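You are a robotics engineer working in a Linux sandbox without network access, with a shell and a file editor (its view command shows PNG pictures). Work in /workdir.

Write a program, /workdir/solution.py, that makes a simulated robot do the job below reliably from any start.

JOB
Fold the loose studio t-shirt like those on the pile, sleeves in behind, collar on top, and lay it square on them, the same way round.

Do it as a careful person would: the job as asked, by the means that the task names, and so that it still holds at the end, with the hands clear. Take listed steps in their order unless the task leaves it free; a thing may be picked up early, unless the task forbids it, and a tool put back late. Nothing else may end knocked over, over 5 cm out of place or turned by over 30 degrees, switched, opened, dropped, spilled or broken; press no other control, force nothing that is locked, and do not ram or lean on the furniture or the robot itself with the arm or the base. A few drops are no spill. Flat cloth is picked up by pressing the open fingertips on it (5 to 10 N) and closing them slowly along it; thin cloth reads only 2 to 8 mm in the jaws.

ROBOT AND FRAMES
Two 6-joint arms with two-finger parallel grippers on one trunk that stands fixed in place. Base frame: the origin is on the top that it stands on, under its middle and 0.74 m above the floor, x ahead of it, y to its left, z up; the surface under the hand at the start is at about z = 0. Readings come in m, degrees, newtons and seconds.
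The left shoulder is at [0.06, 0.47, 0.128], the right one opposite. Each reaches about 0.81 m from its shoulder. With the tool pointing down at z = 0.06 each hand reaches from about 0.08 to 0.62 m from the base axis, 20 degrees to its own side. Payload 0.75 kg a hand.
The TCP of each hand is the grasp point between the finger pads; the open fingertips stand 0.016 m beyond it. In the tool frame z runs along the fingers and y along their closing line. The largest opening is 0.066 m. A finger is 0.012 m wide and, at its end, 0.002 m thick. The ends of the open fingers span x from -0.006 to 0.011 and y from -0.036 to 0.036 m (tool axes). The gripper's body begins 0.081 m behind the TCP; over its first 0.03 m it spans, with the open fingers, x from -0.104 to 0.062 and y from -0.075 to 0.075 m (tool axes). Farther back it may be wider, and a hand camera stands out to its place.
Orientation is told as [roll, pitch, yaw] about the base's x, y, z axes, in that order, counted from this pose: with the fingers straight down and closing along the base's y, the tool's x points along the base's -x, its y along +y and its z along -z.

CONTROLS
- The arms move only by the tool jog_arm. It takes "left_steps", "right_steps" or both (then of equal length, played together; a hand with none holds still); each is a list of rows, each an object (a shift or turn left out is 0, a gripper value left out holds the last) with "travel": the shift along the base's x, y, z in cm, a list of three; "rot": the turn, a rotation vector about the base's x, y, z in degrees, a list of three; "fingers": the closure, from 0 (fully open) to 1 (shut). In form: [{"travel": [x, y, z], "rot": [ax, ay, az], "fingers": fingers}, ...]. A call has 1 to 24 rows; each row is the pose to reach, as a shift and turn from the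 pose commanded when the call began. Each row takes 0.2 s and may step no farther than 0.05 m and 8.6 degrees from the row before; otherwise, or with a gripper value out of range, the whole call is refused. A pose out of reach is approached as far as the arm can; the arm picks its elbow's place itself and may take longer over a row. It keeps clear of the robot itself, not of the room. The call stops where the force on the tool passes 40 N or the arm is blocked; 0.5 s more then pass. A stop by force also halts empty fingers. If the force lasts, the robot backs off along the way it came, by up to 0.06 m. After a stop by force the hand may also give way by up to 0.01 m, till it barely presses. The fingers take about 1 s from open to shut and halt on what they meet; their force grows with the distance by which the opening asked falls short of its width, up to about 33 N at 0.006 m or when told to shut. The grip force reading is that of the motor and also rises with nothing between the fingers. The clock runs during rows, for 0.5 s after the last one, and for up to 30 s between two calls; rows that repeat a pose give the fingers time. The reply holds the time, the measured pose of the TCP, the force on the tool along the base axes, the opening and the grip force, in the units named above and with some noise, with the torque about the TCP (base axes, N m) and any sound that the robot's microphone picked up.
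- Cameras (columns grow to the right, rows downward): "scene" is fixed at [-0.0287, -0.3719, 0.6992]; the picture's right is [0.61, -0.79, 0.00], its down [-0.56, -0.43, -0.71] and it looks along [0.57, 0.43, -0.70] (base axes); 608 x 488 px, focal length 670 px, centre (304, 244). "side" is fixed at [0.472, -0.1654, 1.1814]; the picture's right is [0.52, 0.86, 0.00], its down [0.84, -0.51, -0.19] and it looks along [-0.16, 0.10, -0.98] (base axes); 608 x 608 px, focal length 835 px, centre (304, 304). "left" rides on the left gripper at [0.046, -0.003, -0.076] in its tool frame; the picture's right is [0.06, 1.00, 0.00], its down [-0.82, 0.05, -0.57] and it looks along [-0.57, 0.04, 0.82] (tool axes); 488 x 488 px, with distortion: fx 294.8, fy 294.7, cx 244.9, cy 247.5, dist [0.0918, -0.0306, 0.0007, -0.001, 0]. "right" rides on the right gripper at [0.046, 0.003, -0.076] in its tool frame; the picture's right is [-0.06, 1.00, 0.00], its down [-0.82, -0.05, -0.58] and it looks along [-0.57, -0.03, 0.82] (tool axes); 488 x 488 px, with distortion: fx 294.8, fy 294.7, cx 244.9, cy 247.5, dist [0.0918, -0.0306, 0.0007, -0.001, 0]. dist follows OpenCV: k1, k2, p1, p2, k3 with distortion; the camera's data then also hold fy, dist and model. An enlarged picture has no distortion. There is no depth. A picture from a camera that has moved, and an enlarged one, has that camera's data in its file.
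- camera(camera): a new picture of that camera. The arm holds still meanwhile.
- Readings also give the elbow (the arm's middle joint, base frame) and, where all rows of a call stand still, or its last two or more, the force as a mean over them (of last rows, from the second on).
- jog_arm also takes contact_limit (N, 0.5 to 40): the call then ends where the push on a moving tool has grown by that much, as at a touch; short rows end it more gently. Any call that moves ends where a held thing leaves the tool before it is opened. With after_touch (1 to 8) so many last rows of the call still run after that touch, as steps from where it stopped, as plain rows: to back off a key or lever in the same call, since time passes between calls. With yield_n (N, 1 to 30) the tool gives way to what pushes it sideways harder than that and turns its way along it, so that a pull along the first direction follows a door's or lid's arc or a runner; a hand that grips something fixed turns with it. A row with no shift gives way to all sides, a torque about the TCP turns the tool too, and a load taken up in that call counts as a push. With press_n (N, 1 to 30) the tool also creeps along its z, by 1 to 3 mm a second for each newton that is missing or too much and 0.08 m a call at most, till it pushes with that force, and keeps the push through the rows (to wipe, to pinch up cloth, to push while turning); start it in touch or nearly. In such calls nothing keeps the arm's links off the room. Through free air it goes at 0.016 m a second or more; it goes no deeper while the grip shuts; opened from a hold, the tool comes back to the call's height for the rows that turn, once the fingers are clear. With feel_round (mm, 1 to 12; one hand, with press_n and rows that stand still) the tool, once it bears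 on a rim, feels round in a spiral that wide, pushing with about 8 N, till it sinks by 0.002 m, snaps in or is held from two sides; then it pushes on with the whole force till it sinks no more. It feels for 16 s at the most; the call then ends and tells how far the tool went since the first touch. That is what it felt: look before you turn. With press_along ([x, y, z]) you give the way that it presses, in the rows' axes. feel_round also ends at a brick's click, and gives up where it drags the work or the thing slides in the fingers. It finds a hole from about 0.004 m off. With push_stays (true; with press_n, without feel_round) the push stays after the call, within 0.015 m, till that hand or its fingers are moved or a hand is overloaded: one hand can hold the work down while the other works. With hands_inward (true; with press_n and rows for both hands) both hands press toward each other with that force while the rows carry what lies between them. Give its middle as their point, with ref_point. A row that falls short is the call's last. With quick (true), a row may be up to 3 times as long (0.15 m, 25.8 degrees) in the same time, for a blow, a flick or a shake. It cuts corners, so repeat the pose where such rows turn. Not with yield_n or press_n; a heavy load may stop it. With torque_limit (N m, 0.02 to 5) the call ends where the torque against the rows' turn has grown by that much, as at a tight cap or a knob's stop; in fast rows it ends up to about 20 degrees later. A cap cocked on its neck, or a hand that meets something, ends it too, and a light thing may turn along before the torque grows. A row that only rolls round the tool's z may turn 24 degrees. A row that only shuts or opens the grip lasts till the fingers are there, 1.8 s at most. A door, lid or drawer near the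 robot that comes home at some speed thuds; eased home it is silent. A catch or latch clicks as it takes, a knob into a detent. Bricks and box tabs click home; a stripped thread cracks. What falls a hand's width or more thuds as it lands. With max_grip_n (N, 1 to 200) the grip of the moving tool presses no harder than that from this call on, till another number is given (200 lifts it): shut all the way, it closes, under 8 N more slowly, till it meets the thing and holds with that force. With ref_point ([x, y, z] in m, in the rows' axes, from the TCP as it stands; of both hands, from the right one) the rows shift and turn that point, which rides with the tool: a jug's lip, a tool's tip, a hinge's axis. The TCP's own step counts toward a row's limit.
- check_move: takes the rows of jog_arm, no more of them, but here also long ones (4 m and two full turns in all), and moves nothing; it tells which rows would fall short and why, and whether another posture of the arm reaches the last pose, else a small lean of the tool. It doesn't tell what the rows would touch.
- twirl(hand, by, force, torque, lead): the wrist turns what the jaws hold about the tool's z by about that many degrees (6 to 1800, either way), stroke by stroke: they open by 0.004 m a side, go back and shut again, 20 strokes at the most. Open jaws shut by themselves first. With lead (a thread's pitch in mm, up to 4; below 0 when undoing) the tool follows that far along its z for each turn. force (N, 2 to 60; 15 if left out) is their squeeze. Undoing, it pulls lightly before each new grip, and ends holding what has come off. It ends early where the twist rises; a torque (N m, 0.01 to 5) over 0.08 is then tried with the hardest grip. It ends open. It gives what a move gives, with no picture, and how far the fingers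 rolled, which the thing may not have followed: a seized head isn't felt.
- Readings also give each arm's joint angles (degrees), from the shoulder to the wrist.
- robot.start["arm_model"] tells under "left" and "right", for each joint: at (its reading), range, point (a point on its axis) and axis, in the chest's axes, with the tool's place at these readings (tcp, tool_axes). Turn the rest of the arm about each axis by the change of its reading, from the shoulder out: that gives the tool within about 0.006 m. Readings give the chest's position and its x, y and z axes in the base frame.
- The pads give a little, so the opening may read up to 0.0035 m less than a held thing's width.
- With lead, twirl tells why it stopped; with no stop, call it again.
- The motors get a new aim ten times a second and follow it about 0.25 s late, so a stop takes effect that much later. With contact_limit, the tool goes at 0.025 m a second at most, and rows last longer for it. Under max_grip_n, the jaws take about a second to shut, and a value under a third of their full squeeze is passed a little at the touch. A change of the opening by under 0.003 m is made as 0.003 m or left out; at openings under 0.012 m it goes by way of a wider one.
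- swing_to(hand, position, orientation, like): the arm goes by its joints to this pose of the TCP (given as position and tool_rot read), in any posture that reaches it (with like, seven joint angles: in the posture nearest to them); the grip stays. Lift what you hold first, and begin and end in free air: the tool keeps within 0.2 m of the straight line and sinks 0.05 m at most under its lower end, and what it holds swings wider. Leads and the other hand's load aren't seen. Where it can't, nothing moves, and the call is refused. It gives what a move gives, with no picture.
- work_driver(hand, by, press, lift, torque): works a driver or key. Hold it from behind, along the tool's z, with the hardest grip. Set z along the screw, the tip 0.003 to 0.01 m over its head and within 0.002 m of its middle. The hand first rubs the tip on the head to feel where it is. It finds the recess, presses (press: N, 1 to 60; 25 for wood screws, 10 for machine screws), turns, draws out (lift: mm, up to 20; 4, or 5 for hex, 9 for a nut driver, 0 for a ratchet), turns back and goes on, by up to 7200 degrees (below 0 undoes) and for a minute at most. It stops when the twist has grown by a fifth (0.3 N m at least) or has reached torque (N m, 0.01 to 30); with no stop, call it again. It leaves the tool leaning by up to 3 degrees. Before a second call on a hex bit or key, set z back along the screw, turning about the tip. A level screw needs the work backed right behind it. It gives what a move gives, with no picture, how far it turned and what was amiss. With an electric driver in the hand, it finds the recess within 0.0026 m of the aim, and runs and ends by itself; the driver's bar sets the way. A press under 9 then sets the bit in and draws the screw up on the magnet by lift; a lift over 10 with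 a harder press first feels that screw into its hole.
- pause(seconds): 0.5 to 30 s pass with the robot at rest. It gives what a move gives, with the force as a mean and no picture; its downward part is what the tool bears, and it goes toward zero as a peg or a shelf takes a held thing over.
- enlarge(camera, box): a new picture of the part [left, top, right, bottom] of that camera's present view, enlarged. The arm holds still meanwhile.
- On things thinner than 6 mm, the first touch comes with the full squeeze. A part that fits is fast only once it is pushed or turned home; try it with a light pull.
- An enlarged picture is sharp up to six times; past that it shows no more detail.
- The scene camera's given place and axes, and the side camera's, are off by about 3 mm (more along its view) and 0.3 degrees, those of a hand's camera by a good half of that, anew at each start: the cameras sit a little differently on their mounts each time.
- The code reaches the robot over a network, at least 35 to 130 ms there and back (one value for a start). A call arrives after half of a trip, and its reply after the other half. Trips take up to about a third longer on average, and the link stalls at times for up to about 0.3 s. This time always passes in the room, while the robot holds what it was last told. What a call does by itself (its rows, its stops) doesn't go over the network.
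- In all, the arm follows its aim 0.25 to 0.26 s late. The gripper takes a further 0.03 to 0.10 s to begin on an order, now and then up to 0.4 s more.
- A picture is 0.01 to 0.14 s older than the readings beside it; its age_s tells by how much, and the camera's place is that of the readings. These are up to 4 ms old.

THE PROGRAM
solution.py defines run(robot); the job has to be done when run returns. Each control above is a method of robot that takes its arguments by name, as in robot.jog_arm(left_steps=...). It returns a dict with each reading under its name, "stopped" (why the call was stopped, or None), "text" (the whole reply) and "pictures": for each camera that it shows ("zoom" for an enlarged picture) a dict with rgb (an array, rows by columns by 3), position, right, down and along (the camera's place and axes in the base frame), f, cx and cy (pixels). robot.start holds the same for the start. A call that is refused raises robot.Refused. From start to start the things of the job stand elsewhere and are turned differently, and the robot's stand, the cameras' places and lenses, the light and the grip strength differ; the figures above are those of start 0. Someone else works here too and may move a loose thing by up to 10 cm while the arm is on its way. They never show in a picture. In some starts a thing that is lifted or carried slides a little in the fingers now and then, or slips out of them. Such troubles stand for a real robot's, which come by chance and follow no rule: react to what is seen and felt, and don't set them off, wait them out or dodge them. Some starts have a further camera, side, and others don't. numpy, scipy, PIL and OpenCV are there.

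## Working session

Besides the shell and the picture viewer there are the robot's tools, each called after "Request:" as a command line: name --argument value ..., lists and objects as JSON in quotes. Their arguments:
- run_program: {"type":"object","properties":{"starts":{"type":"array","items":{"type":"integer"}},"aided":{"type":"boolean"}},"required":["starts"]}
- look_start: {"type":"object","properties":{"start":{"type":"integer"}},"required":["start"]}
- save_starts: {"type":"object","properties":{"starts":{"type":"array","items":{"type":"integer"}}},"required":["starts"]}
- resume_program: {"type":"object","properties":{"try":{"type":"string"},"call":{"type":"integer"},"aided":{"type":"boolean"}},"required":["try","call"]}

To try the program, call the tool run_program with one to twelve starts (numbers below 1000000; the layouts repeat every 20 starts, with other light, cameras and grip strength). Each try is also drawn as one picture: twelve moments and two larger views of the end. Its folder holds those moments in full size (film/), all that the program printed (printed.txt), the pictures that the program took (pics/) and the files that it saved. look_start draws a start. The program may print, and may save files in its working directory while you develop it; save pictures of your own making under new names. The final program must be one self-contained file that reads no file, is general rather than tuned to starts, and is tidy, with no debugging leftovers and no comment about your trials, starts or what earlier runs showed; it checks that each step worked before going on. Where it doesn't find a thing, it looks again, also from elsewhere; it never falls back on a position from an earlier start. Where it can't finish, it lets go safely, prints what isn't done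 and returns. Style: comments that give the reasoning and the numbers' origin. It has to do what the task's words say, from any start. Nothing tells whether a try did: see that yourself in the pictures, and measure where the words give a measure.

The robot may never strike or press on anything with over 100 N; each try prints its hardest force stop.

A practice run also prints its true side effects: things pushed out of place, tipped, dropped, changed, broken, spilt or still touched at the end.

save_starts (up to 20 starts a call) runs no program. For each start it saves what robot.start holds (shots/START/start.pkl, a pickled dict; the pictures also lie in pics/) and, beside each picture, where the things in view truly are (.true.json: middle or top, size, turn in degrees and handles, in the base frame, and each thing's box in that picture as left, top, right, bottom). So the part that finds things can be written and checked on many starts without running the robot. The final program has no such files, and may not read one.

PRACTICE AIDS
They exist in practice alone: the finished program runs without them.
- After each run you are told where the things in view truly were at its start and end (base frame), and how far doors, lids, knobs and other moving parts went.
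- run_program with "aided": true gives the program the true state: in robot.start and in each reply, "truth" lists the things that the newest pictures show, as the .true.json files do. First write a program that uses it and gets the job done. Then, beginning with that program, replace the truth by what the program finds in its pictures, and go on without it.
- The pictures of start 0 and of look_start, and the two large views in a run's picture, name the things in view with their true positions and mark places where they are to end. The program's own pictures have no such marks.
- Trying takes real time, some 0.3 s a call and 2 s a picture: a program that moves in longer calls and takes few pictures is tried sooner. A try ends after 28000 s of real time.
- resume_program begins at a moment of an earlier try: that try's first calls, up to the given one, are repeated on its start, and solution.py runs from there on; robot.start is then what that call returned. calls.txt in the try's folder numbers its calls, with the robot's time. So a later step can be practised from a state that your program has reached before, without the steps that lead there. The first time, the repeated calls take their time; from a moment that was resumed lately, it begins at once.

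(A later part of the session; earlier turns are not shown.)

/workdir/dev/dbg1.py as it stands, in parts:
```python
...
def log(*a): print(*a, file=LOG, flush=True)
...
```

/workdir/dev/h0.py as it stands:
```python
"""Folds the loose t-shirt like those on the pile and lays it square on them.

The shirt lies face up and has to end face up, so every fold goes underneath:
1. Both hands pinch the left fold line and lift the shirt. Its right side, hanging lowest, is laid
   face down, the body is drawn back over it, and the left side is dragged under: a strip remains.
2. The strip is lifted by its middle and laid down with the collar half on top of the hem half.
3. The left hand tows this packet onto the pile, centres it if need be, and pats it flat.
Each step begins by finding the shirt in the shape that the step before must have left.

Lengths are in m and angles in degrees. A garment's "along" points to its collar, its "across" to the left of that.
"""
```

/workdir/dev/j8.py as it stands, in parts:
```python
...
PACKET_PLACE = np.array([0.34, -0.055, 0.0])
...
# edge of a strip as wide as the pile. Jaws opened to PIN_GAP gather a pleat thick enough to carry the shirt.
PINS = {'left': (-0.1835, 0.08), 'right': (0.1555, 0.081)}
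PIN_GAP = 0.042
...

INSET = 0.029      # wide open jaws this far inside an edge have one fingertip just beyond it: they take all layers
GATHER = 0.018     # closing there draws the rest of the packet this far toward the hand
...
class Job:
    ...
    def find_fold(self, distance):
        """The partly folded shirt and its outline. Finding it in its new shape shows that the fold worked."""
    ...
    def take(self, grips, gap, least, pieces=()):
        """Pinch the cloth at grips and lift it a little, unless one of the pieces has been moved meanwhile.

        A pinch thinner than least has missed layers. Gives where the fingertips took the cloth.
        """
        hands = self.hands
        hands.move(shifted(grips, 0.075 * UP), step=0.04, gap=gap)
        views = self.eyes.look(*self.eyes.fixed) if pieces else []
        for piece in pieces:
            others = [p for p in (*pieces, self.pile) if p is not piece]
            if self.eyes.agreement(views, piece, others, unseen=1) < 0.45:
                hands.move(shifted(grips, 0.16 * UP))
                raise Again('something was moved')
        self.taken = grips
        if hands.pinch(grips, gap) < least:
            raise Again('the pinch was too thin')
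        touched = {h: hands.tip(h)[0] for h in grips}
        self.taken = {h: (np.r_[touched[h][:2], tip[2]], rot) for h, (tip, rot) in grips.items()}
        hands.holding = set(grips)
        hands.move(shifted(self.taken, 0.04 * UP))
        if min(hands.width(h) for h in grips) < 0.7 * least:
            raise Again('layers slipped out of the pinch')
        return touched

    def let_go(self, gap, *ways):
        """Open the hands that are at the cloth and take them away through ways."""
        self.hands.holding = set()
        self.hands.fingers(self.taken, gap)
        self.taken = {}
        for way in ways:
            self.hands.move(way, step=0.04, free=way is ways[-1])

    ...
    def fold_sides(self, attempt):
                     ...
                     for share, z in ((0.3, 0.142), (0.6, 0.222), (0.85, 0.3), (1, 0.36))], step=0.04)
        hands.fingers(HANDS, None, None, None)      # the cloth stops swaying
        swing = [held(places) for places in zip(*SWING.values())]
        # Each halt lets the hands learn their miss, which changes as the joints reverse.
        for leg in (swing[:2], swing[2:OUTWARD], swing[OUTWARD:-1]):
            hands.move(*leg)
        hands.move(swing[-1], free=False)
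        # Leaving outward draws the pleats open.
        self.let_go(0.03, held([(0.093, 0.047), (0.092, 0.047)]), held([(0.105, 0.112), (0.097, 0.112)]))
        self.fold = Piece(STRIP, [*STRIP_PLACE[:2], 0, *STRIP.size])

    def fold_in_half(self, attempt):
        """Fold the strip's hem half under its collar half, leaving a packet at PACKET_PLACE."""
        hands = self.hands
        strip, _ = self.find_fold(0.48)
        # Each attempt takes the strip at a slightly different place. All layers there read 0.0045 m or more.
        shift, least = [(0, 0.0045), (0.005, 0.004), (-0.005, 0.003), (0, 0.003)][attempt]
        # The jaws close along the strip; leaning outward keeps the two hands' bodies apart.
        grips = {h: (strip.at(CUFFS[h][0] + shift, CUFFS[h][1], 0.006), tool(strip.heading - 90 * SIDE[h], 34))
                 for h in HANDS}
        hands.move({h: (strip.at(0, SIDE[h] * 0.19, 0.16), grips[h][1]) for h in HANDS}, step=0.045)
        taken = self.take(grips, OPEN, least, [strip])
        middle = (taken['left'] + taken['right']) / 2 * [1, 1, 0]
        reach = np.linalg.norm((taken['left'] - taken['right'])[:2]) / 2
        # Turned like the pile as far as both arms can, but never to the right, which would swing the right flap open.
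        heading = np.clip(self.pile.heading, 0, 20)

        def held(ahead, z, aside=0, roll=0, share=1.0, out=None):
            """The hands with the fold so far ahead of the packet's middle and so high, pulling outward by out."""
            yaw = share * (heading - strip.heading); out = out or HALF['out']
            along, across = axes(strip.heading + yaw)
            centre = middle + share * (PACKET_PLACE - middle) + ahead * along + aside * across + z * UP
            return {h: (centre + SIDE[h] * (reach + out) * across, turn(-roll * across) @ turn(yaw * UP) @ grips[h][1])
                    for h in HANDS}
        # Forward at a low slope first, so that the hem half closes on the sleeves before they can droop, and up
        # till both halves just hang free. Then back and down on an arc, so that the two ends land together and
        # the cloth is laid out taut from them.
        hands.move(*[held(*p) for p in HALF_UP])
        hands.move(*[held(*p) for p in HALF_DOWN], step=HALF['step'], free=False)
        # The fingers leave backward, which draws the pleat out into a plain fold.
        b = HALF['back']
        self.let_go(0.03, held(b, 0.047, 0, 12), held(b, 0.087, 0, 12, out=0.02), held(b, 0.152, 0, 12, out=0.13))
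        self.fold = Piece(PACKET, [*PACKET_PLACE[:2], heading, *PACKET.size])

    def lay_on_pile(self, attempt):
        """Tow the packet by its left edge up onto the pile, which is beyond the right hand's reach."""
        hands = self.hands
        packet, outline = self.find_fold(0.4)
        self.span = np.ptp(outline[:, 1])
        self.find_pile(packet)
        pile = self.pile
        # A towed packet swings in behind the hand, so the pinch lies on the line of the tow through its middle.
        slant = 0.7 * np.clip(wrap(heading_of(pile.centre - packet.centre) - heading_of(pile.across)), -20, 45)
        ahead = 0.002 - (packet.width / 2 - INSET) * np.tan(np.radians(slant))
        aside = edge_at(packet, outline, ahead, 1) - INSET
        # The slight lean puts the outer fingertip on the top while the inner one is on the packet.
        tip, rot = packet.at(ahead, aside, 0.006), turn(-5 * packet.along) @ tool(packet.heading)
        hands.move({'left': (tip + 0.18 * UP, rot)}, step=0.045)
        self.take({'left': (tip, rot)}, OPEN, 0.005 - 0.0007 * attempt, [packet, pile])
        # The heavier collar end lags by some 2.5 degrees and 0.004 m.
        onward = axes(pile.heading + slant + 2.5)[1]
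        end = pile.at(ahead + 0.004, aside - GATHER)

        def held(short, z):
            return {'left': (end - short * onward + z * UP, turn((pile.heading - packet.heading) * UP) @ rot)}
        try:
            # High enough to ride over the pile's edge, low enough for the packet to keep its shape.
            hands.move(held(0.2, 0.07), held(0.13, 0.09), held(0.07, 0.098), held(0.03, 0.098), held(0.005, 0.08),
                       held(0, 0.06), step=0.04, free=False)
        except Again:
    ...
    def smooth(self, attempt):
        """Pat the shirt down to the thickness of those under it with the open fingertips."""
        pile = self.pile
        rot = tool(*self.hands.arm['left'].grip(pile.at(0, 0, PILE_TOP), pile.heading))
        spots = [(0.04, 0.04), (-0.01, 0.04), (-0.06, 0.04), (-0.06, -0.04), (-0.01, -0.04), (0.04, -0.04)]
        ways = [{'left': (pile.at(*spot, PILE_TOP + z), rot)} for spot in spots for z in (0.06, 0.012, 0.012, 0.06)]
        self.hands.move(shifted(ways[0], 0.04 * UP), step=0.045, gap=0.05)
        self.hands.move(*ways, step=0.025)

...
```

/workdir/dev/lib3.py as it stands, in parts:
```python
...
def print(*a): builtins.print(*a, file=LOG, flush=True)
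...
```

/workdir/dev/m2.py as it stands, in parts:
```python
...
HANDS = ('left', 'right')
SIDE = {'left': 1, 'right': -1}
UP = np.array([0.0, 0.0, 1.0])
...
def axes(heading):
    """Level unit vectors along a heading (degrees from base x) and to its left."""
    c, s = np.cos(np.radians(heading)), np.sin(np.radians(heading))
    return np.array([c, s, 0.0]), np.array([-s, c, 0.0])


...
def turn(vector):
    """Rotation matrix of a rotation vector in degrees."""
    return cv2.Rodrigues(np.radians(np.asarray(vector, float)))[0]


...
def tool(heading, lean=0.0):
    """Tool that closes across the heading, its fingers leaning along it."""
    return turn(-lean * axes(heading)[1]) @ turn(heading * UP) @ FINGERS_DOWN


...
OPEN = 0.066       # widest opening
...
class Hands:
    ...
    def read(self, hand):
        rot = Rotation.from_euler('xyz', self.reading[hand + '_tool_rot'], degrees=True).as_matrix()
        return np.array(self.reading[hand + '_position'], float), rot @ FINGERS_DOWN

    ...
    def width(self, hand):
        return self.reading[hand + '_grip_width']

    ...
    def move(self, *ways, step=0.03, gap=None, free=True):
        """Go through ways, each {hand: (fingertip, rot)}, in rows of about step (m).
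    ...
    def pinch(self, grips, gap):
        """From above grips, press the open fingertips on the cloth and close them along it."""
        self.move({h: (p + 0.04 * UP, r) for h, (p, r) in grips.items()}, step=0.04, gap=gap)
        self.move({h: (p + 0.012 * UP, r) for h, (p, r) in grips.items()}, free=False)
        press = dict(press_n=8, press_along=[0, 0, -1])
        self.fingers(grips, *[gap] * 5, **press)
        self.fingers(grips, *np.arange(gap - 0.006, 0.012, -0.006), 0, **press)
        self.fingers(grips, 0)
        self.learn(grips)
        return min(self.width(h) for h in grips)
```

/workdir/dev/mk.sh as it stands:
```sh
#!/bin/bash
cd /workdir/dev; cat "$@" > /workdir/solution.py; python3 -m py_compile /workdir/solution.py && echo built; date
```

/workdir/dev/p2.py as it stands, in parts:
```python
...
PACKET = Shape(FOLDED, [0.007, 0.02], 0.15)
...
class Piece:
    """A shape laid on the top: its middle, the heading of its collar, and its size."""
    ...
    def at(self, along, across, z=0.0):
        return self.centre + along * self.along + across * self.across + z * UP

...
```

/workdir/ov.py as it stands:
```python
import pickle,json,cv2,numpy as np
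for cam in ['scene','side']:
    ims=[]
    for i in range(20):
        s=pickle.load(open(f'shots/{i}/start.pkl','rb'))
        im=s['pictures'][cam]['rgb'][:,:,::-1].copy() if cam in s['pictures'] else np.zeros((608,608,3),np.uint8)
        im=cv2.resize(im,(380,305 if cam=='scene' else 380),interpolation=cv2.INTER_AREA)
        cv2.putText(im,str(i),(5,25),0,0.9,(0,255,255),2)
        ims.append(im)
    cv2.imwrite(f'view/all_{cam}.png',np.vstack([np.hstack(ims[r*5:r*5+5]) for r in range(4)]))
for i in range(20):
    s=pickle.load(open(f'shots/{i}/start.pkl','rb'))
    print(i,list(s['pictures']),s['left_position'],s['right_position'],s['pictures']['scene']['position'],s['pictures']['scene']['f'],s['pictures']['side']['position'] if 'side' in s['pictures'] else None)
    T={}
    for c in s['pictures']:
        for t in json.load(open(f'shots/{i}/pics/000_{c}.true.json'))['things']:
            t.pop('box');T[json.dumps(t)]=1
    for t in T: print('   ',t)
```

```bash
cd /workdir/dev; cp j8.py j9.py; cp m2.py m3.py; python3 - <<'E'
s=open('m3.py').read()
s=s.replace('''        """From above grips, press the open fingertips on the cloth and close them along it."""''','''        """From above grips, press the open fingertips on the cloth and close them along it. Gives the openings."""''')
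s=s.replace("        return min(self.width(h) for h in grips)\n","        return np.array([self.width(h) for h in grips])\n")
open('m3.py','w').write(s)
s=open('j9.py').read()
a=s.index("PINS = {"); b=s.index("INSET = 0.029")
s=s[:a]+'''PINS = {'left': (-0.1835, 0.076), 'right': (0.1555, 0.08)}
PIN_GAP = 0.042
# The pins' way down from their highest point, as (across, up) from the strip's middle. In the first OUTWARD rows
# they go to the right, so that the hanging right side lands face down up to its fold line. In the others they come
# back on an arc about that line, which lays the body over it and drags the left side, hanging from the pins, under.
# The shoulder's arc is the higher one, since its sleeve has to trail instead of crumpling.
SWING = {
    'left': [(0.06, 0.298), (-0.034, 0.22), (-0.103, 0.165), (-0.148, 0.129), (-0.115, 0.123),
             (-0.069, 0.085), (-0.033, 0.047), (0.007, 0.032), (0.043, 0.026), (0.074, 0.016)],
    'right': [(0.06, 0.308), (-0.034, 0.229), (-0.096, 0.18), (-0.139, 0.15), (-0.105, 0.146),
              (-0.064, 0.123), (-0.026, 0.105), (0.009, 0.075), (0.041, 0.044), (0.067, 0.016)]}
OUTWARD = 4
# Where the hands pinch the strip, as (along, across). Wide open jaws there reach the lower edge of the right sleeve,
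# which lies lowest and covers the left one: held with the fold, neither can droop and roll the shoulders out.
CREASE = {'left': (0.014, 0.021), 'right': (0.014, -0.034)}

'''+s[b:]
a=s.index("    def fold_in_half"); b=s.index("    def lay_on_pile")
s=s[:a]+'''    def fold_in_half(self, attempt):
        """Fold the strip's hem half under its collar half, leaving a packet at PACKET_PLACE."""
        hands = self.hands
        strip, _ = self.find_fold(0.48)
        # The jaws close along the strip; leaning outward keeps the two hands' bodies apart.
        # Each attempt goes a little nearer to the edges, where the flaps lie more surely.
        grips = {h: (strip.at(along - 0.003 * attempt, across + SIDE[h] * 0.005 * attempt, 0.006),
                     tool(strip.heading - 90 * SIDE[h], 34)) for h, (along, across) in CREASE.items()}
        hands.move({h: (strip.at(0, SIDE[h] * 0.19, 0.16), grips[h][1]) for h in HANDS}, step=0.045)
        # The body alone reads up to 0.004 m. That will do on the left; the right hand must have the flap too.
        taken = self.take(grips, OPEN, np.array([0.0024, 0.0048 - 0.0006 * attempt]), [strip])
        middle = (taken['left'] + taken['right']) / 2 * [1, 1, 0]
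        reach = np.linalg.norm((taken['left'] - taken['right'])[:2]) / 2
        # Turned like the pile as far as both arms can, but never to the right, which would swing the right flap open.
        heading = np.clip(self.pile.heading, 0, 20)

        def held(ahead, z, aside=0, roll=0, share=1.0, out=0.004):
            """The hands with the fold so far ahead of the packet's middle, up and aside, pulling outward by out."""
            yaw = share * (heading - strip.heading)
            along, across = axes(strip.heading + yaw)
            centre = middle + share * (PACKET_PLACE - middle) + ahead * along + aside * across + z * UP
            return {h: (centre + SIDE[h] * (reach + out) * across, turn(-roll * across) @ turn(yaw * UP) @ grips[h][1])
                    for h in HANDS}
        # Forward at a low slope first, so that the hem half closes on the sleeves, and up till both halves just
        # hang free. Then back and down on an arc, so that the cloth is laid out taut from its two ends. The hem
        # lands first, and a little to the left: it will lag by that much as it is towed over the pile's edge.
        hands.move(held(0.07, 0.085, share=0.3), held(0.16, 0.125, share=0.6), held(0.23, 0.17, 0.01),
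                   held(0.2, 0.215, 0.015))
        hands.move(held(0.175, 0.185, 0.015), held(0.1, 0.155, -0.003, 4), held(0.02, 0.11, -0.003, 9),
                   held(-0.057, 0.042, roll=12), step=0.049, free=False)
        # The fingers leave backward, which draws the pleat out into a plain fold.
        self.let_go(0.03, *[held(-0.11, z, roll=12, out=out) for z, out in ((0.047, 0.004), (0.087, 0.02), (0.152, 0.13))])
        self.fold = Piece(PACKET, [*PACKET_PLACE[:2], heading, *PACKET.size])

'''+s[b:]
s=s.replace("        if hands.pinch(grips, gap) < least:\n","        if (hands.pinch(grips, gap) < least).any():\n")
s=s.replace("        if min(hands.width(h) for h in grips) < 0.7 * least:\n","        if (np.array([hands.width(h) for h in grips]) < 0.7 * least).any():\n")
s=s.replace("A pinch thinner than least has missed layers.","A pinch thinner than least (one value, or one a hand) has missed layers.")
s=s.replace("""        # The heavier collar end lags by some 2.5 degrees and 0.004 m.""","""        # The heavier collar end lags by some 2.5 degrees and 0.006 m.""").replace("end = pile.at(ahead + 0.004, aside - GATHER)","end = pile.at(ahead + 0.006, aside - GATHER)")
s=s.replace("for z in (0.06, 0.012, 0.012, 0.06)]","for z in (0.06, 0.015, 0.015, 0.06)]")
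s=s.replace("held([(0.093, 0.047), (0.092, 0.047)]), held([(0.105, 0.112), (0.097, 0.112)])","held([(0.089, 0.047), (0.09, 0.047)]), held([(0.101, 0.112), (0.095, 0.112)])")
open('j9.py','w').write(s)
E
awk 'length>120{print FILENAME": "FNR": "length}' h0.py m3.py p2.py j9.py; grep -n "least" j9.py
```

```text
j9.py: 142: 123
j9.py: 287: 123
139:    def take(self, grips, gap, least, pieces=()):
142:        A pinch thinner than least (one value, or one a hand) has missed layers. Gives where the fingertips took the cloth.
153:        if (hands.pinch(grips, gap) < least).any():
159:        if (np.array([hands.width(h) for h in grips]) < 0.7 * least).any():
```

```bash
cd /workdir/dev; python3 - <<'E'
s=open('j9.py').read()
s=s.replace("A pinch thinner than least (one value, or one a hand) has missed layers. Gives where the fingertips took the cloth.","A pinch thinner than least (one value, or one a hand) has missed layers. Gives where the cloth was taken.")
s=s.replace("""        self.let_go(0.03, *[held(-0.11, z, roll=12, out=out) for z, out in ((0.047, 0.004), (0.087, 0.02), (0.152, 0.13))])
""","""        self.let_go(0.03, held(-0.11, 0.047, roll=12), held(-0.11, 0.087, roll=12, out=0.02),
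                    held(-0.11, 0.152, roll=12, out=0.13))
""")
open('j9.py','w').write(s)
E
./mk.sh h0.py m3.py p2.py j9.py dbg1.py; OMP_NUM_THREADS=1 python3 fake2.py $(seq 0 19) | tr '\n' ' '
```

```text
built
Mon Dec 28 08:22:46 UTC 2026
   drawn [-0.019  0.067] 17 0 122 1 102 2 109 3 102 4 103 5 103    6 trunk left 0 [0.06  0.148 0.271] 6 110    drawn [-0.019  0.067] 7 7 121 8 107    drawn [-0.012  0.038] 11 9 123    drawn [-0.012  0.038] 9 10 123    drawn [-0.013  0.038] 4 11 123    drawn [-0.011  0.054] 6 12 121    drawn [-0.011  0.038] 2 13 123 14 103 15 107 16 106 17 105    drawn [-0.015  0.037] 4 18 121    drawn [-0.014  0.038] 5 19 120 
```

Request:
run_program --starts '[6041,6043,6044,6045,6046,6048,6049,6051,6052,6054,6056,6057]' --aided true

```text
start 6041: the program ran to its end; ended at 115 s after 81 calls; force stops 0; side effects: none; picture: runs/076_start6041/film.png
truly, at the start (base frame, m): blue studio t-shirt middle [0.427, -0.1, 0.002], its own corners (two of the hem, then the upper outer ends) [[0.212, 0.036, 0.002], [0.233, -0.264, 0.003], [0.544, -0.322, 0.003], [0.512, 0.137, 0.003]], the middle of its top edge [0.607, -0.087, 0.002], 100% lying open; folded blue t-shirt middle [0.249, 0.219, 0.03], turned -107.0 degrees; folded blue t-shirt middle [0.249, 0.21, 0.01], turned -110.0 degrees
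truly, at the end (base frame, m): blue studio t-shirt middle [0.235, 0.222, 0.054], its own corners (two of the hem, then the upper outer ends) [[0.339, 0.228, 0.046], [0.334, 0.159, 0.051], [0.248, 0.29, 0.048], [0.263, 0.168, 0.056]], the middle of its top edge [0.316, 0.186, 0.051], 26% lying open; folded blue t-shirt middle [0.249, 0.219, 0.03], turned -107.0 degrees; folded blue t-shirt middle [0.249, 0.21, 0.01], turned -110.0 degrees
pinch 0.0039 0.0039
S 383 143
pinch 0.0087 0.0067
P 191 161
pinch 0.011
seen [-94  91  79 -92]
seen [-94  91  78 -92]

start 6043: the program ran to its end; ended at 120 s after 79 calls; force stops 0; side effects: none; picture: runs/076_start6043/film.png
truly, at the start (base frame, m): blue studio t-shirt middle [0.431, -0.099, 0.002], its own corners (two of the hem, then the upper outer ends) [[0.215, 0.037, 0.002], [0.237, -0.264, 0.002], [0.548, -0.321, 0.003], [0.515, 0.138, 0.003]], the middle of its top edge [0.61, -0.085, 0.002], 100% lying open; folded blue t-shirt middle [0.255, 0.233, 0.03], turned -102.0 degrees; folded blue t-shirt middle [0.257, 0.225, 0.01], turned -104.0 degrees
truly, at the end (base frame, m): blue studio t-shirt middle [0.247, 0.236, 0.053], its own corners (two of the hem, then the upper outer ends) [[0.348, 0.237, 0.06], [0.352, 0.179, 0.048], [0.27, 0.288, 0.058], [0.27, 0.179, 0.057]], the middle of its top edge [0.33, 0.208, 0.055], 25% lying open; folded blue t-shirt middle [0.255, 0.233, 0.03], turned -102.0 degrees; folded blue t-shirt middle [0.257, 0.225, 0.01], turned -104.0 degrees
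pinch 0.0034 0.0032
S 382 152
pinch 0.0067 0.007
P 186 157
pinch 0.0102
seen [-95  90  85 -88]
seen [-95  90  83 -88]

start 6044: the program ran to its end; ended at 118 s after 81 calls; force stops 0; side effects: none; picture: runs/076_start6044/film.png
truly, at the start (base frame, m): blue studio t-shirt middle [0.379, -0.144, 0.002], its own corners (two of the hem, then the upper outer ends) [[0.163, -0.008, 0.002], [0.185, -0.309, 0.002], [0.496, -0.366, 0.003], [0.463, 0.093, 0.003]], the middle of its top edge [0.558, -0.13, 0.002], 100% lying open; folded blue t-shirt middle [0.168, 0.162, 0.03], turned -70.0 degrees; folded blue t-shirt middle [0.175, 0.161, 0.01], turned -73.0 degrees
truly, at the end (base frame, m): blue studio t-shirt middle [0.158, 0.16, 0.052], its own corners (two of the hem, then the upper outer ends) [[0.248, 0.22, 0.053], [0.272, 0.162, 0.051], [0.15, 0.212, 0.054], [0.196, 0.112, 0.055]], the middle of its top edge [0.241, 0.188, 0.052], 27% lying open; folded blue t-shirt middle [0.168, 0.162, 0.03], turned -70.0 degrees; folded blue t-shirt middle [0.175, 0.161, 0.01], turned -73.0 degrees
pinch 0.0039 0.0042
S 387 154
pinch 0.0073 0.007
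P 192 164
NOTE 92.7 stopped in row 6 (left hand): the held thing left the tool; the commanded pose i []
pinch 0.0101
seen [-86  98  89 -77]
seen [-86 100  89 -76]

start 6045: the program ran to its end; ended at 113 s after 81 calls; force stops 0; side effects: none; picture: runs/076_start6045/film.png
truly, at the start (base frame, m): blue studio t-shirt middle [0.42, -0.084, 0.002], its own corners (two of the hem, then the upper outer ends) [[0.2, 0.045, 0.002], [0.232, -0.255, 0.002], [0.544, -0.302, 0.003], [0.496, 0.156, 0.003]], the middle of its top edge [0.599, -0.065, 0.002], 100% lying open; folded blue t-shirt middle [0.248, 0.261, 0.03], turned -86.0 degrees; folded blue t-shirt middle [0.255, 0.255, 0.01], turned -89.0 degrees
truly, at the end (base frame, m): blue studio t-shirt middle [0.237, 0.263, 0.053], its own corners (two of the hem, then the upper outer ends) [[0.331, 0.3, 0.044], [0.353, 0.23, 0.048], [0.239, 0.324, 0.055], [0.278, 0.22, 0.054]], the middle of its top edge [0.323, 0.259, 0.054], 26% lying open; folded blue t-shirt middle [0.248, 0.261, 0.03], turned -86.0 degrees; folded blue t-shirt middle [0.255, 0.255, 0.01], turned -89.0 degrees
pinch 0.0034 0.0027
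S 384 153
pinch 0.0075 0.0065
P 195 162
pinch 0.0105
seen [-92  90  87 -82]
seen [-92  91  84 -81]

start 6046: the program ran to its end; ended at 125 s after 81 calls; force stops 0; side effects: none; picture: runs/076_start6046/film.png
truly, at the start (base frame, m): blue studio t-shirt middle [0.32, -0.099, 0.002], its own corners (two of the hem, then the upper outer ends) [[0.107, 0.04, 0.002], [0.124, -0.261, 0.003], [0.434, -0.323, 0.003], [0.407, 0.137, 0.003]], the middle of its top edge [0.5, -0.088, 0.002], 100% lying open; folded blue t-shirt middle [0.148, 0.265, 0.03], turned -81.0 degrees; folded blue t-shirt middle [0.155, 0.263, 0.01], turned -84.0 degrees
truly, at the end (base frame, m): blue studio t-shirt middle [0.145, 0.275, 0.053], its own corners (two of the hem, then the upper outer ends) [[0.239, 0.323, 0.048], [0.25, 0.233, 0.052], [0.181, 0.287, 0.046], [0.19, 0.259, 0.05]], the middle of its top edge [0.239, 0.276, 0.052], 28% lying open; folded blue t-shirt middle [0.148, 0.265, 0.03], turned -81.0 degrees; folded blue t-shirt middle [0.155, 0.263, 0.01], turned -84.0 degrees
pinch 0.0041 0.0041
S 382 165
pinch 0.0077 0.0084
P 189 183
pinch 0.0091
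seen [ -96  115   80 -102]
seen [-97 105  88 -92]

start 6048: the program ran to its end; ended at 122 s after 81 calls; force stops 0; side effects: none; picture: runs/076_start6048/film.png
truly, at the start (base frame, m): blue studio t-shirt middle [0.369, -0.095, 0.002], its own corners (two of the hem, then the upper outer ends) [[0.148, 0.03, 0.002], [0.183, -0.269, 0.002], [0.496, -0.312, 0.003], [0.442, 0.145, 0.003]], the middle of its top edge [0.548, -0.074, 0.002], 100% lying open; folded blue t-shirt middle [0.274, 0.321, 0.03], turned -95.0 degrees; folded blue t-shirt middle [0.279, 0.314, 0.01], turned -97.0 degrees
truly, at the end (base frame, m): blue studio t-shirt middle [0.26, 0.321, 0.052], its own corners (two of the hem, then the upper outer ends) [[0.372, 0.33, 0.053], [0.359, 0.262, 0.052], [0.272, 0.377, 0.054], [0.288, 0.291, 0.063]], the middle of its top edge [0.345, 0.319, 0.058], 29% lying open; folded blue t-shirt middle [0.274, 0.321, 0.03], turned -95.0 degrees; folded blue t-shirt middle [0.279, 0.314, 0.01], turned -97.0 degrees
pinch 0.004 0.0043
S 385 155
pinch 0.0063 0.0059
P 190 173
pinch 0.0083
seen [ -87   85   94 -101]
seen [ -87   85   85 -100]

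start 6049: the program ran to its end; ended at 152 s after 102 calls; force stops 0; side effects: none; picture: runs/076_start6049/film.png
truly, at the start (base frame, m): blue studio t-shirt middle [0.426, -0.149, 0.002], its own corners (two of the hem, then the upper outer ends) [[0.196, -0.039, 0.002], [0.252, -0.335, 0.002], [0.568, -0.357, 0.003], [0.482, 0.096, 0.003]], the middle of its top edge [0.603, -0.116, 0.002], 100% lying open; folded blue t-shirt middle [0.37, 0.262, 0.03], turned -85.0 degrees; folded blue t-shirt middle [0.377, 0.257, 0.01], turned -87.0 degrees
truly, at the end (base frame, m): blue studio t-shirt middle [0.361, 0.265, 0.051], its own corners (two of the hem, then the upper outer ends) [[0.454, 0.342, 0.048], [0.468, 0.243, 0.049], [0.384, 0.305, 0.05], [0.387, 0.216, 0.062]], the middle of its top edge [0.452, 0.255, 0.05], 28% lying open; folded blue t-shirt middle [0.37, 0.262, 0.03], turned -85.0 degrees; folded blue t-shirt middle [0.377, 0.257, 0.01], turned -87.0 degrees
pinch 0.003 0.0053
pinch 0.0037 0.004
S 382 154
pinch 0.0065 0.0063
P 189 174
pinch 0.0088
seen [-92  94 105 -89]
seen [-93  94 105 -87]

start 6051: the program ran to its end; ended at 146 s after 102 calls; force stops 0; side effects: none; picture: runs/076_start6051/film.png
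truly, at the start (base frame, m): blue studio t-shirt middle [0.427, -0.15, 0.002], its own corners (two of the hem, then the upper outer ends) [[0.212, -0.014, 0.002], [0.233, -0.314, 0.003], [0.544, -0.372, 0.003], [0.512, 0.087, 0.003]], the middle of its top edge [0.607, -0.137, 0.002], 100% lying open; folded blue t-shirt middle [0.325, 0.23, 0.03], turned -65.0 degrees; folded blue t-shirt middle [0.332, 0.229, 0.01], turned -67.0 degrees
truly, at the end (base frame, m): blue studio t-shirt middle [0.314, 0.224, 0.053], its own corners (two of the hem, then the upper outer ends) [[0.395, 0.309, 0.052], [0.422, 0.235, 0.049], [0.3, 0.284, 0.058], [0.359, 0.188, 0.055]], the middle of its top edge [0.397, 0.255, 0.048], 26% lying open; folded blue t-shirt middle [0.325, 0.23, 0.03], turned -65.0 degrees; folded blue t-shirt middle [0.332, 0.229, 0.01], turned -67.0 degrees
pinch 0.0029 0.0035
pinch 0.0041 0.0038
S 386 153
pinch 0.0087 0.007
P 191 160
pinch 0.009
seen [-90  93  85 -83]
seen [-90  97  84 -84]

start 6052: the program ran to its end; ended at 153 s after 100 calls; force stops 0; side effects: none; picture: runs/076_start6052/film.png
truly, at the start (base frame, m): blue studio t-shirt middle [0.37, -0.194, 0.002], its own corners (two of the hem, then the upper outer ends) [[0.149, -0.068, 0.002], [0.183, -0.368, 0.002], [0.496, -0.411, 0.003], [0.444, 0.046, 0.003]], the middle of its top edge [0.549, -0.174, 0.002], 100% lying open; folded blue t-shirt middle [0.264, 0.213, 0.03], turned -59.0 degrees; folded blue t-shirt middle [0.271, 0.21, 0.01], turned -62.0 degrees
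truly, at the end (base frame, m): blue studio t-shirt middle [0.26, 0.209, 0.053], its own corners (two of the hem, then the upper outer ends) [[0.328, 0.3, 0.058], [0.372, 0.23, 0.051], [0.231, 0.254, 0.062], [0.308, 0.201, 0.055]], the middle of its top edge [0.33, 0.259, 0.047], 27% lying open; folded blue t-shirt middle [0.263, 0.215, 0.03], turned -59.0 degrees; folded blue t-shirt middle [0.271, 0.21, 0.01], turned -62.0 degrees
pinch 0.0022 0.0031
pinch 0.0034 0.0045
S 384 154
pinch 0.0067 0.0084
P 189 168
pinch 0.0073
seen [-93  94  88 -86]
seen [-93  95  88 -83]

start 6054: the program ran to its end; ended at 127 s after 81 calls; force stops 0; side effects: none; picture: runs/076_start6054/film.png
truly, at the start (base frame, m): blue studio t-shirt middle [0.392, -0.082, 0.002], its own corners (two of the hem, then the upper outer ends) [[0.174, 0.05, 0.002], [0.201, -0.25, 0.002], [0.513, -0.302, 0.003], [0.471, 0.157, 0.003]], the middle of its top edge [0.571, -0.065, 0.002], 100% lying open; folded blue t-shirt middle [0.196, 0.229, 0.03], turned -86.0 degrees; folded blue t-shirt middle [0.203, 0.223, 0.01], turned -89.0 degrees
truly, at the end (base frame, m): blue studio t-shirt middle [0.188, 0.236, 0.052], its own corners (two of the hem, then the upper outer ends) [[0.291, 0.277, 0.058], [0.3, 0.212, 0.053], [0.187, 0.284, 0.062], [0.225, 0.21, 0.055]], the middle of its top edge [0.272, 0.244, 0.055], 28% lying open; folded blue t-shirt middle [0.194, 0.234, 0.03], turned -87.0 degrees; folded blue t-shirt middle [0.203, 0.225, 0.01], turned -89.0 degrees
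pinch 0.0032 0.004
S 383 155
pinch 0.0071 0.0066
P 193 173
NOTE 101.8 stopped in row 8 (left hand): the held thing left the tool; the commanded pose i []
pinch 0.0093
seen [-95 101  87 -81]
seen [-95  99  96 -80]

start 6056: the program ran to its end; ended at 119 s after 81 calls; force stops 0; side effects: none; picture: runs/076_start6056/film.png
truly, at the start (base frame, m): blue studio t-shirt middle [0.35, -0.132, 0.002], its own corners (two of the hem, then the upper outer ends) [[0.133, 0.002, 0.002], [0.158, -0.298, 0.002], [0.469, -0.353, 0.003], [0.432, 0.106, 0.003]], the middle of its top edge [0.529, -0.117, 0.002], 100% lying open; folded blue t-shirt middle [0.325, 0.286, 0.03], turned -68.0 degrees; folded blue t-shirt middle [0.332, 0.287, 0.01], turned -70.0 degrees
truly, at the end (base frame, m): blue studio t-shirt middle [0.316, 0.285, 0.052], its own corners (two of the hem, then the upper outer ends) [[0.403, 0.354, 0.047], [0.425, 0.301, 0.051], [0.314, 0.342, 0.059], [0.358, 0.246, 0.055]], the middle of its top edge [0.401, 0.308, 0.049], 26% lying open; folded blue t-shirt middle [0.325, 0.286, 0.03], turned -68.0 degrees; folded blue t-shirt middle [0.332, 0.287, 0.01], turned -70.0 degrees
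pinch 0.003 0.003
S 387 154
pinch 0.0074 0.0067
P 193 166
pinch 0.0099
seen [-91  93  82 -82]
seen [-91  93  82 -82]

start 6057: the program ran to its end; ended at 133 s after 81 calls; force stops 0; side effects: none; picture: runs/076_start6057/film.png
truly, at the start (base frame, m): blue studio t-shirt middle [0.423, -0.089, 0.002], its own corners (two of the hem, then the upper outer ends) [[0.201, 0.035, 0.002], [0.237, -0.263, 0.002], [0.551, -0.306, 0.003], [0.495, 0.151, 0.003]], the middle of its top edge [0.602, -0.068, 0.002], 100% lying open; folded blue t-shirt middle [0.307, 0.305, 0.03], turned -94.0 degrees; folded blue t-shirt middle [0.312, 0.298, 0.01], turned -96.0 degrees
truly, at the end (base frame, m): blue studio t-shirt middle [0.301, 0.303, 0.053], its own corners (two of the hem, then the upper outer ends) [[0.414, 0.326, 0.051], [0.405, 0.25, 0.05], [0.316, 0.354, 0.061], [0.33, 0.261, 0.064]], the middle of its top edge [0.39, 0.293, 0.054], 28% lying open; folded blue t-shirt middle [0.307, 0.305, 0.03], turned -94.0 degrees; folded blue t-shirt middle [0.312, 0.298, 0.01], turned -96.0 degrees
pinch 0.0038 0.0035
S 386 149
pinch 0.007 0.0059
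P 191 170
pinch 0.0109
seen [ -92   97   86 -100]
seen [ -92   97   82 -102]
```

```bash
cd /workdir/dev; python3 sh2.py 076; OMP_NUM_THREADS=1 python3 rr.py 76 76 >/dev/null 2>&1; cp ../view/m.png ../view/m1.png; OMP_NUM_THREADS=1 python3 ov.py 076 6041,6043,6044,6045,6046,6048,6049,6051,6052,6054,6056,6057 0.15 left:-1:P
```

```text
076 6041  143   26   11   86  -48  191  161   65  -14   99  -33   14   47  -21   80  -33   17   74  -12  -94   91   78  -92
076 6043  152   19   -8   68  -59  186  157   41   -1   75  -42   16   32  -24   66  -41   19   79   -9  -95   90   83  -88
076 6044  154   19  -17   55  -65  192  164   44  -18   60  -58   21   28  -35   54  -56   20   77   -1  -86  100   89  -76
076 6045  153   30   -7   73  -55  195  162   49  -19   80  -39   24   40  -31   70  -36   20   75   -7  -92   91   84  -81
076 6046  165   23  -20   41  -47  189  183   64  -43   14  -24    8   46  -45   20   -9    6   92   -3  -97  105   88  -92
076 6048  155   16   -4   57  -48  190  173   22  -47   47  -47   24   14  -55   52  -33   22   71    4  -87   85   85 -100
076 6049  154   34   -4   51  -56  189  174   88    6   52  -40   12   86  -13   56  -33   12   81  -14  -93   94  105  -87
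076 6051  153   31  -10   75  -54  191  160   60   -3   81  -48   20   50  -28   68  -44   18   76   -8  -90   97   84  -84
076 6052  154   20   -7   65  -50  189  168   48  -30   66  -36   24   36  -46   47  -38   20   80    3  -93   95   88  -83
076 6054  155   22   -9   58  -53  193  173   50  -25   61  -33   26   32  -34   44  -32   24   78    6  -95   99   96  -80
076 6056  154   22  -10   64  -60  193  166   51  -10   68  -47   22   42  -16   64  -41   19   79   -8  -91   93   82  -82
076 6057  149   14   -5   57  -54  191  170   43  -37   57  -43   20   34  -42   56  -36   20   84   -6  -92   97   82 -102
      st |S W  hL   hR   cR   cL |P  L    W   hL   hR   cR   cL  h-n |E hL   hR   cR   cL  h-n neck x y | back front left right
    6049  153   23   -8   62  -54  191  168   52  -20   63  -41   19   41  -32   56  -36   18   79   -5  -92   95   87  -87
       5    5    6    7   12    5    2    7   15   16   20    8    5   17   12   15   10    5    5    6    3    5    7    8
```

View /workdir/view/m1.png

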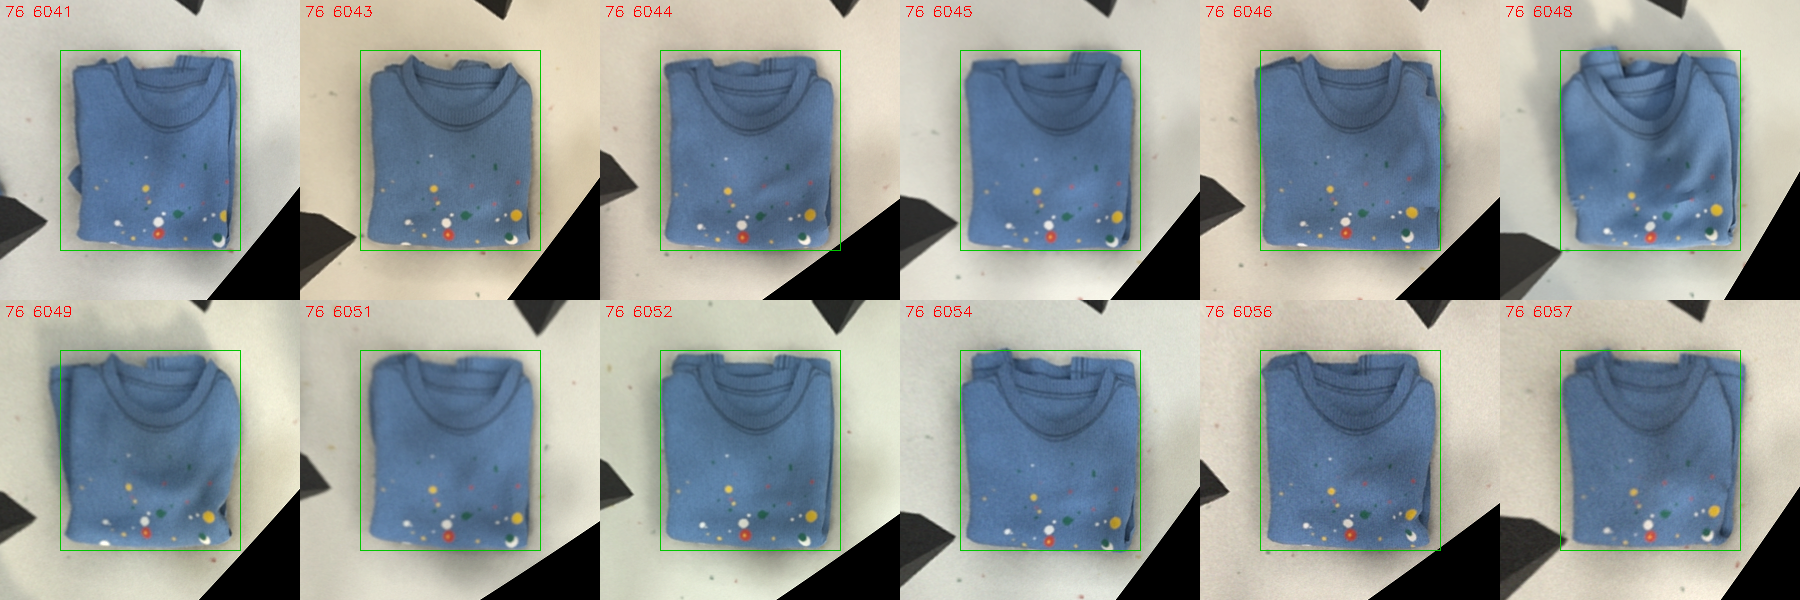

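View /workdir/view/m.png

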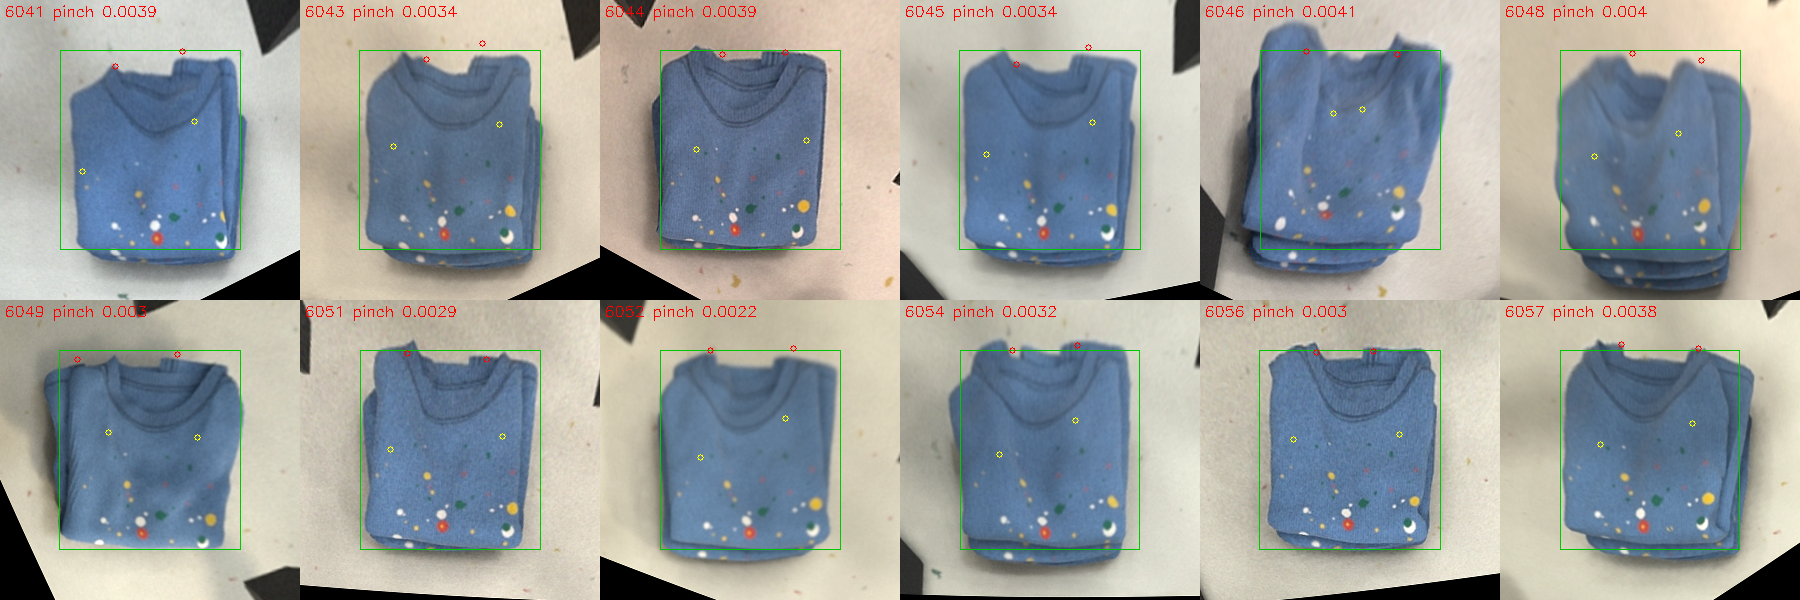

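```bash
cd /workdir/dev; cat > sk2.py <<'E'
import re,sys,glob,numpy as np
ints=lambda s:np.array(re.findall(r'-?\d+',s),int)
A=[]
for run in sys.argv[1:]:
  for f in sorted(glob.glob(f'/workdir/runs/{run}_start*/log.txt')):
    L=open(f).read().split('\n'); st=int(f.split('start')[1].split('/')[0])
    if st//100%2 and run in('067','075'): continue
    iP=[i for i,l in enumerate(L) if l.startswith('P ')][0]; iS=[i for i,l in enumerate(L) if l.startswith('S ')][-1]
    m=lambda l:ints(l.split('own')[1]).reshape(5,2); s,p=m(L[iS+1]),m(L[iP+1]); seg=L[iS:iP]
    k=[i for i,l in enumerate(seg) if 'tips' in l][0]; t=ints(seg[k]).reshape(2,3)
    E=[np.array([ints(x) for x in re.findall(r'err=\[([^\]]*)\]',l)]) for l in seg[k+1:k+4]]
    sh=lambda a:a[:2,1].mean()-a[4,1]; axis=np.degrees(np.arctan2(s[4,1]-(s[:2,1].mean()-10),s[4,0]-s[:2,0].mean()))
    r=[st,sh(p)-sh(s)-(0 if run=='067' else 11),*(t[0]-t[1]),*(E[0][0]-E[0][1]),*(E[1][0]-E[1][1]),*(E[2][0]-E[2][1]),axis*10,s[4,1]]; A.append(r); print(run,*['%4.0f'%a for a in r])
A=np.array(A); print('      st  shear | pinch L-R xyz | lifted | top | laid'); print('corr    ',*['%4.1f'%np.corrcoef(A[:,1],A[:,c])[0,1] for c in range(1,A.shape[1])]); print('mean    ',*['%4.1f'%a for a in A[:,1:].mean(0)]); print('sd      ',*['%4.1f'%a for a in A[:,1:].std(0)])
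E
python3 sk2.py 067 075 076
```

```text
067 6000  -26   -2   -5   -1    1    9   -1   -2  -10   -9   -4    3    2   -2   -5
067 6002  -16    2   -6    2    0   10    1    0  -10   -6   -2    0    1    8   -2
067 6007   -2    4   -5    4   -3    5   -4   -4   -7   -2    0    4    3   21   10
067 6010   -1   -1   -6   -1   -4    4  -11    2   -1   -1   -2   -1    1   10    1
067 6013   -7    2   -6   -2   -3    5   -6   -3   -3   -4   -2   -1    5    9    2
067 6015  -21   -3   -6   -1    0    8   -1    0   -7   -6    0    0   -3    5    0
075 6020  -11    2   -7    0   -1    8    1    0   -9   -5   -4    3    3    6    1
075 6022   -8    2   -3    1    1    9    1   -3  -15   -4   -3    2    3   -1  -11
075 6027    4   -1   -4    9   -2    4    3    0   -9    2   -2    3   -1   19    1
075 6030    6    3   -5   -5   -2    4  -10    0   -3    7    2    1   -5  -18   -8
075 6033    0    3   -7    4   -2    8    1   -3   -6   -5    0    2    3  -10   -5
075 6035  -14    1   -6    1    1   13    2   -7  -14   -7    1    3    0  -14   -8
076 6041   -4    2   -8   -4   -2    7   -4    0   -3   -8   -1    0    0  -13  -10
076 6043    4    1   -7    5    0    3   -9   -4   -5   -7    2   -1    3    7    0
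076 6044    1    1   -6    7   -1    3   -4    4   -5    2    1    2    0   14    0
076 6045   -8    2   -6    2   -3    5   -9    0    1   -1    0   -1   -3   -2   -3
076 6046   -2    2   -7    1    0   11    1   -4   -6   -1   -2    0   -5   13   -4
076 6048  -30    3   -5    1   -1    7    0   -4   -3   -4    0    1   -2    6   -4
076 6049   21    1   -4    5    0    3    2    1   -7    1    0    1   -3   -8   -1
076 6051    7    0   -5    2    0    6   -2    0   -1    0    4    0   -5   -1   -3
076 6052   -8    0   -6    0    1    8   -1   -3   -5    0    2    1   -5    5   -4
076 6054   -5    1   -7    1    0    5   -9    0    0   -3    0    0   -2    5   -1
076 6056    4    6   -8    0   -2    8    1   -3   -4    1    4    0   -2    6   -2
076 6057  -12    1   -6   -3    0    6   -3    1   -5   -2   -5    3    4    8   -2
      st  shear | pinch L-R xyz | lifted | top | laid
corr      1.0  0.2  0.0  0.4 -0.3 -0.5 -0.1  0.3  0.2  0.6  0.4 -0.2 -0.2 -0.1  0.1
mean     -5.4  1.3 -5.9  1.2 -0.9  6.6 -2.5 -1.3 -5.7 -2.6 -0.5  1.0 -0.3  3.2 -2.4
sd       10.9  1.9  1.2  3.2  1.4  2.6  4.2  2.4  4.0  3.7  2.3  1.5  3.1  9.8  4.3
```

```bash
cd /workdir/dev; cat >> sk2.py <<'E'
for cols in ([10],[10,4],[10,9],[10,4,9],[10,4,6],[10,4,9,11],[10,4,9,2,8,11]):
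    X=np.c_[A[:,cols],np.ones(len(A))]; b=np.linalg.lstsq(X,A[:,1],rcond=None)[0]; r=A[:,1]-X@b; print(cols,b.round(2),'sd %.1f'%np.sqrt((r**2).sum()/(len(A)-len(b))))
E
python3 sk2.py 067 075 076 | tail -7; grep -h -A9 "^S " ../runs/076_start6048/log.txt | grep -v agree | cut -c1-220;  grep -h -A16 "^S " ../runs/076_start6048/log.txt | tail -7| cut -c1-220
```

```text
[10] [ 1.76 -0.86] sd 9.2
[10, 4] [ 1.64  0.92 -2.23] sd 8.8
[10, 9] [ 1.73  0.07 -0.52] sd 9.4
[10, 4, 9] [ 1.52  1.02  0.3  -0.92] sd 8.9
[10, 4, 6] [ 1.29  0.74 -1.09  4.28] sd 8.6
[10, 4, 9, 11] [ 1.4   0.9   0.15  0.84 -1.61] sd 9.0
[10, 4, 9, 2, 8, 11] [ 1.08  0.86 -0.08  0.95  0.95  1.13 -3.54] sd 9.2
S 385 155
    (334 -63) -1.7 L 385 W 155 top 22 box [175  81][-190   72][-192  -74][199 -56] own [-186   12][-187   -8][99 53][119 -52] neck [187  -4]
t=51.5 left [340 127 160] err=[ 1  1 -3] w=0.0657 q=[ 37.   4. 103.  35.  56. -70.] right [ 329 -253  160] err=[-2  3  3] w=0.066 q=[ 20. -12. 120.  39.  64. -82.]
t=53.4 left [349 -43  81] err=[ 0 -2 -3] w=0.0657 q=[ 53.  32.  75.  30.  48. -53.] right [347 -98  81] err=[ 0  0 -3] w=0.066 q=[ 40.  12. 108.  41.  43. -71.]
t=54.6 left [349 -43  46] err=[-2  0  4] w=0.0657 q=[ 53.  34.  79.  33.  43. -58.] right [347 -98  46] err=[1 1 2] w=0.066 q=[ 40.  16. 110.  46.  38. -78.]
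t=55.6 left [349 -43  18] err=[ 1 -1  0] w=0.0657 q=[ 52.  37.  80.  36.  40. -62.] right [347 -98  18] err=[0 0 0] w=0.066 q=[ 40.  19. 112.  51.  35. -85.]
pinch 0.0063 0.0059
   tips [ 5 -3  6] [2 2 5]
t=62.5 left [354 -46  46] err=[-1  3 -7] w=0.0059 q=[ 52.  36.  77.  32.  45. -56.] right [349 -96  46] err=[ 0 -4 -7] w=0.0059 q=[ 40.  17. 109.  44.  40. -75.]
t=65.5 left [540 -11 215] err=[-2  0 -6] w=0.0059 q=[ 36.  42.  41.  37.  58. -67.] right [540 -69 215] err=[ 2  3 -2] w=0.0059 q=[ 29.  40.  38.  35.  76. -62.]
t=68.0 left [283 -26  42] err=[ 0 -1  3] w=0.0059 q=[ 63.  23.  98.  18.  25. -44.] right [283 -84  42] err=[ 0 -2  5] w=0.0059 q=[ 53.   7. 124.  42.  20. -73.]
t=70.3 left [230 -26  47] err=[-1  0  3] w=0.0297 q=[ 70.  19. 104.   8.  22. -30.] right [230 -84  47] err=[ 2 -4  3] w=0.03 q=[ 61.   2. 129.  29.  17. -54.]
t=71.3 left [230 -10  87] err=[-1 -1  5] w=0.0297 q=[ 69.  13. 105.   8.  27. -30.] right [ 230 -100   87] err=[ 0 -3  3] w=0.03 q=[ 60.  -5. 128.  21.  25. -46.]
t=72.8 left [230 100 152] err=[0 0 6] w=0.0297 q=[ 61. -10. 120.  14.  36. -42.] right [ 230 -210  152] err=[-2 -4  3] w=0.03 q=[ 48. -12. 115.  14.  73. -45.]
t=74.9 left [286  46 277] err=[-1  2 -5] w=0.0657 q=[61. 20. 53.  2. 96. -1.] right [ 300 -330  220] err=[-2  2 -2] w=0.066 q=[ 30. -12. 102.   4.  95. -10.]
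t=77.1 left [320 240 220] err=[-1 -2  4] w=0.0657 q=[41. -1. 89.  2. 92. -4.] right [ 290 -129  286] err=[ 3 -5  0] w=0.066 q=[ 54.   8.  66.   3. 101.  -0.]
```

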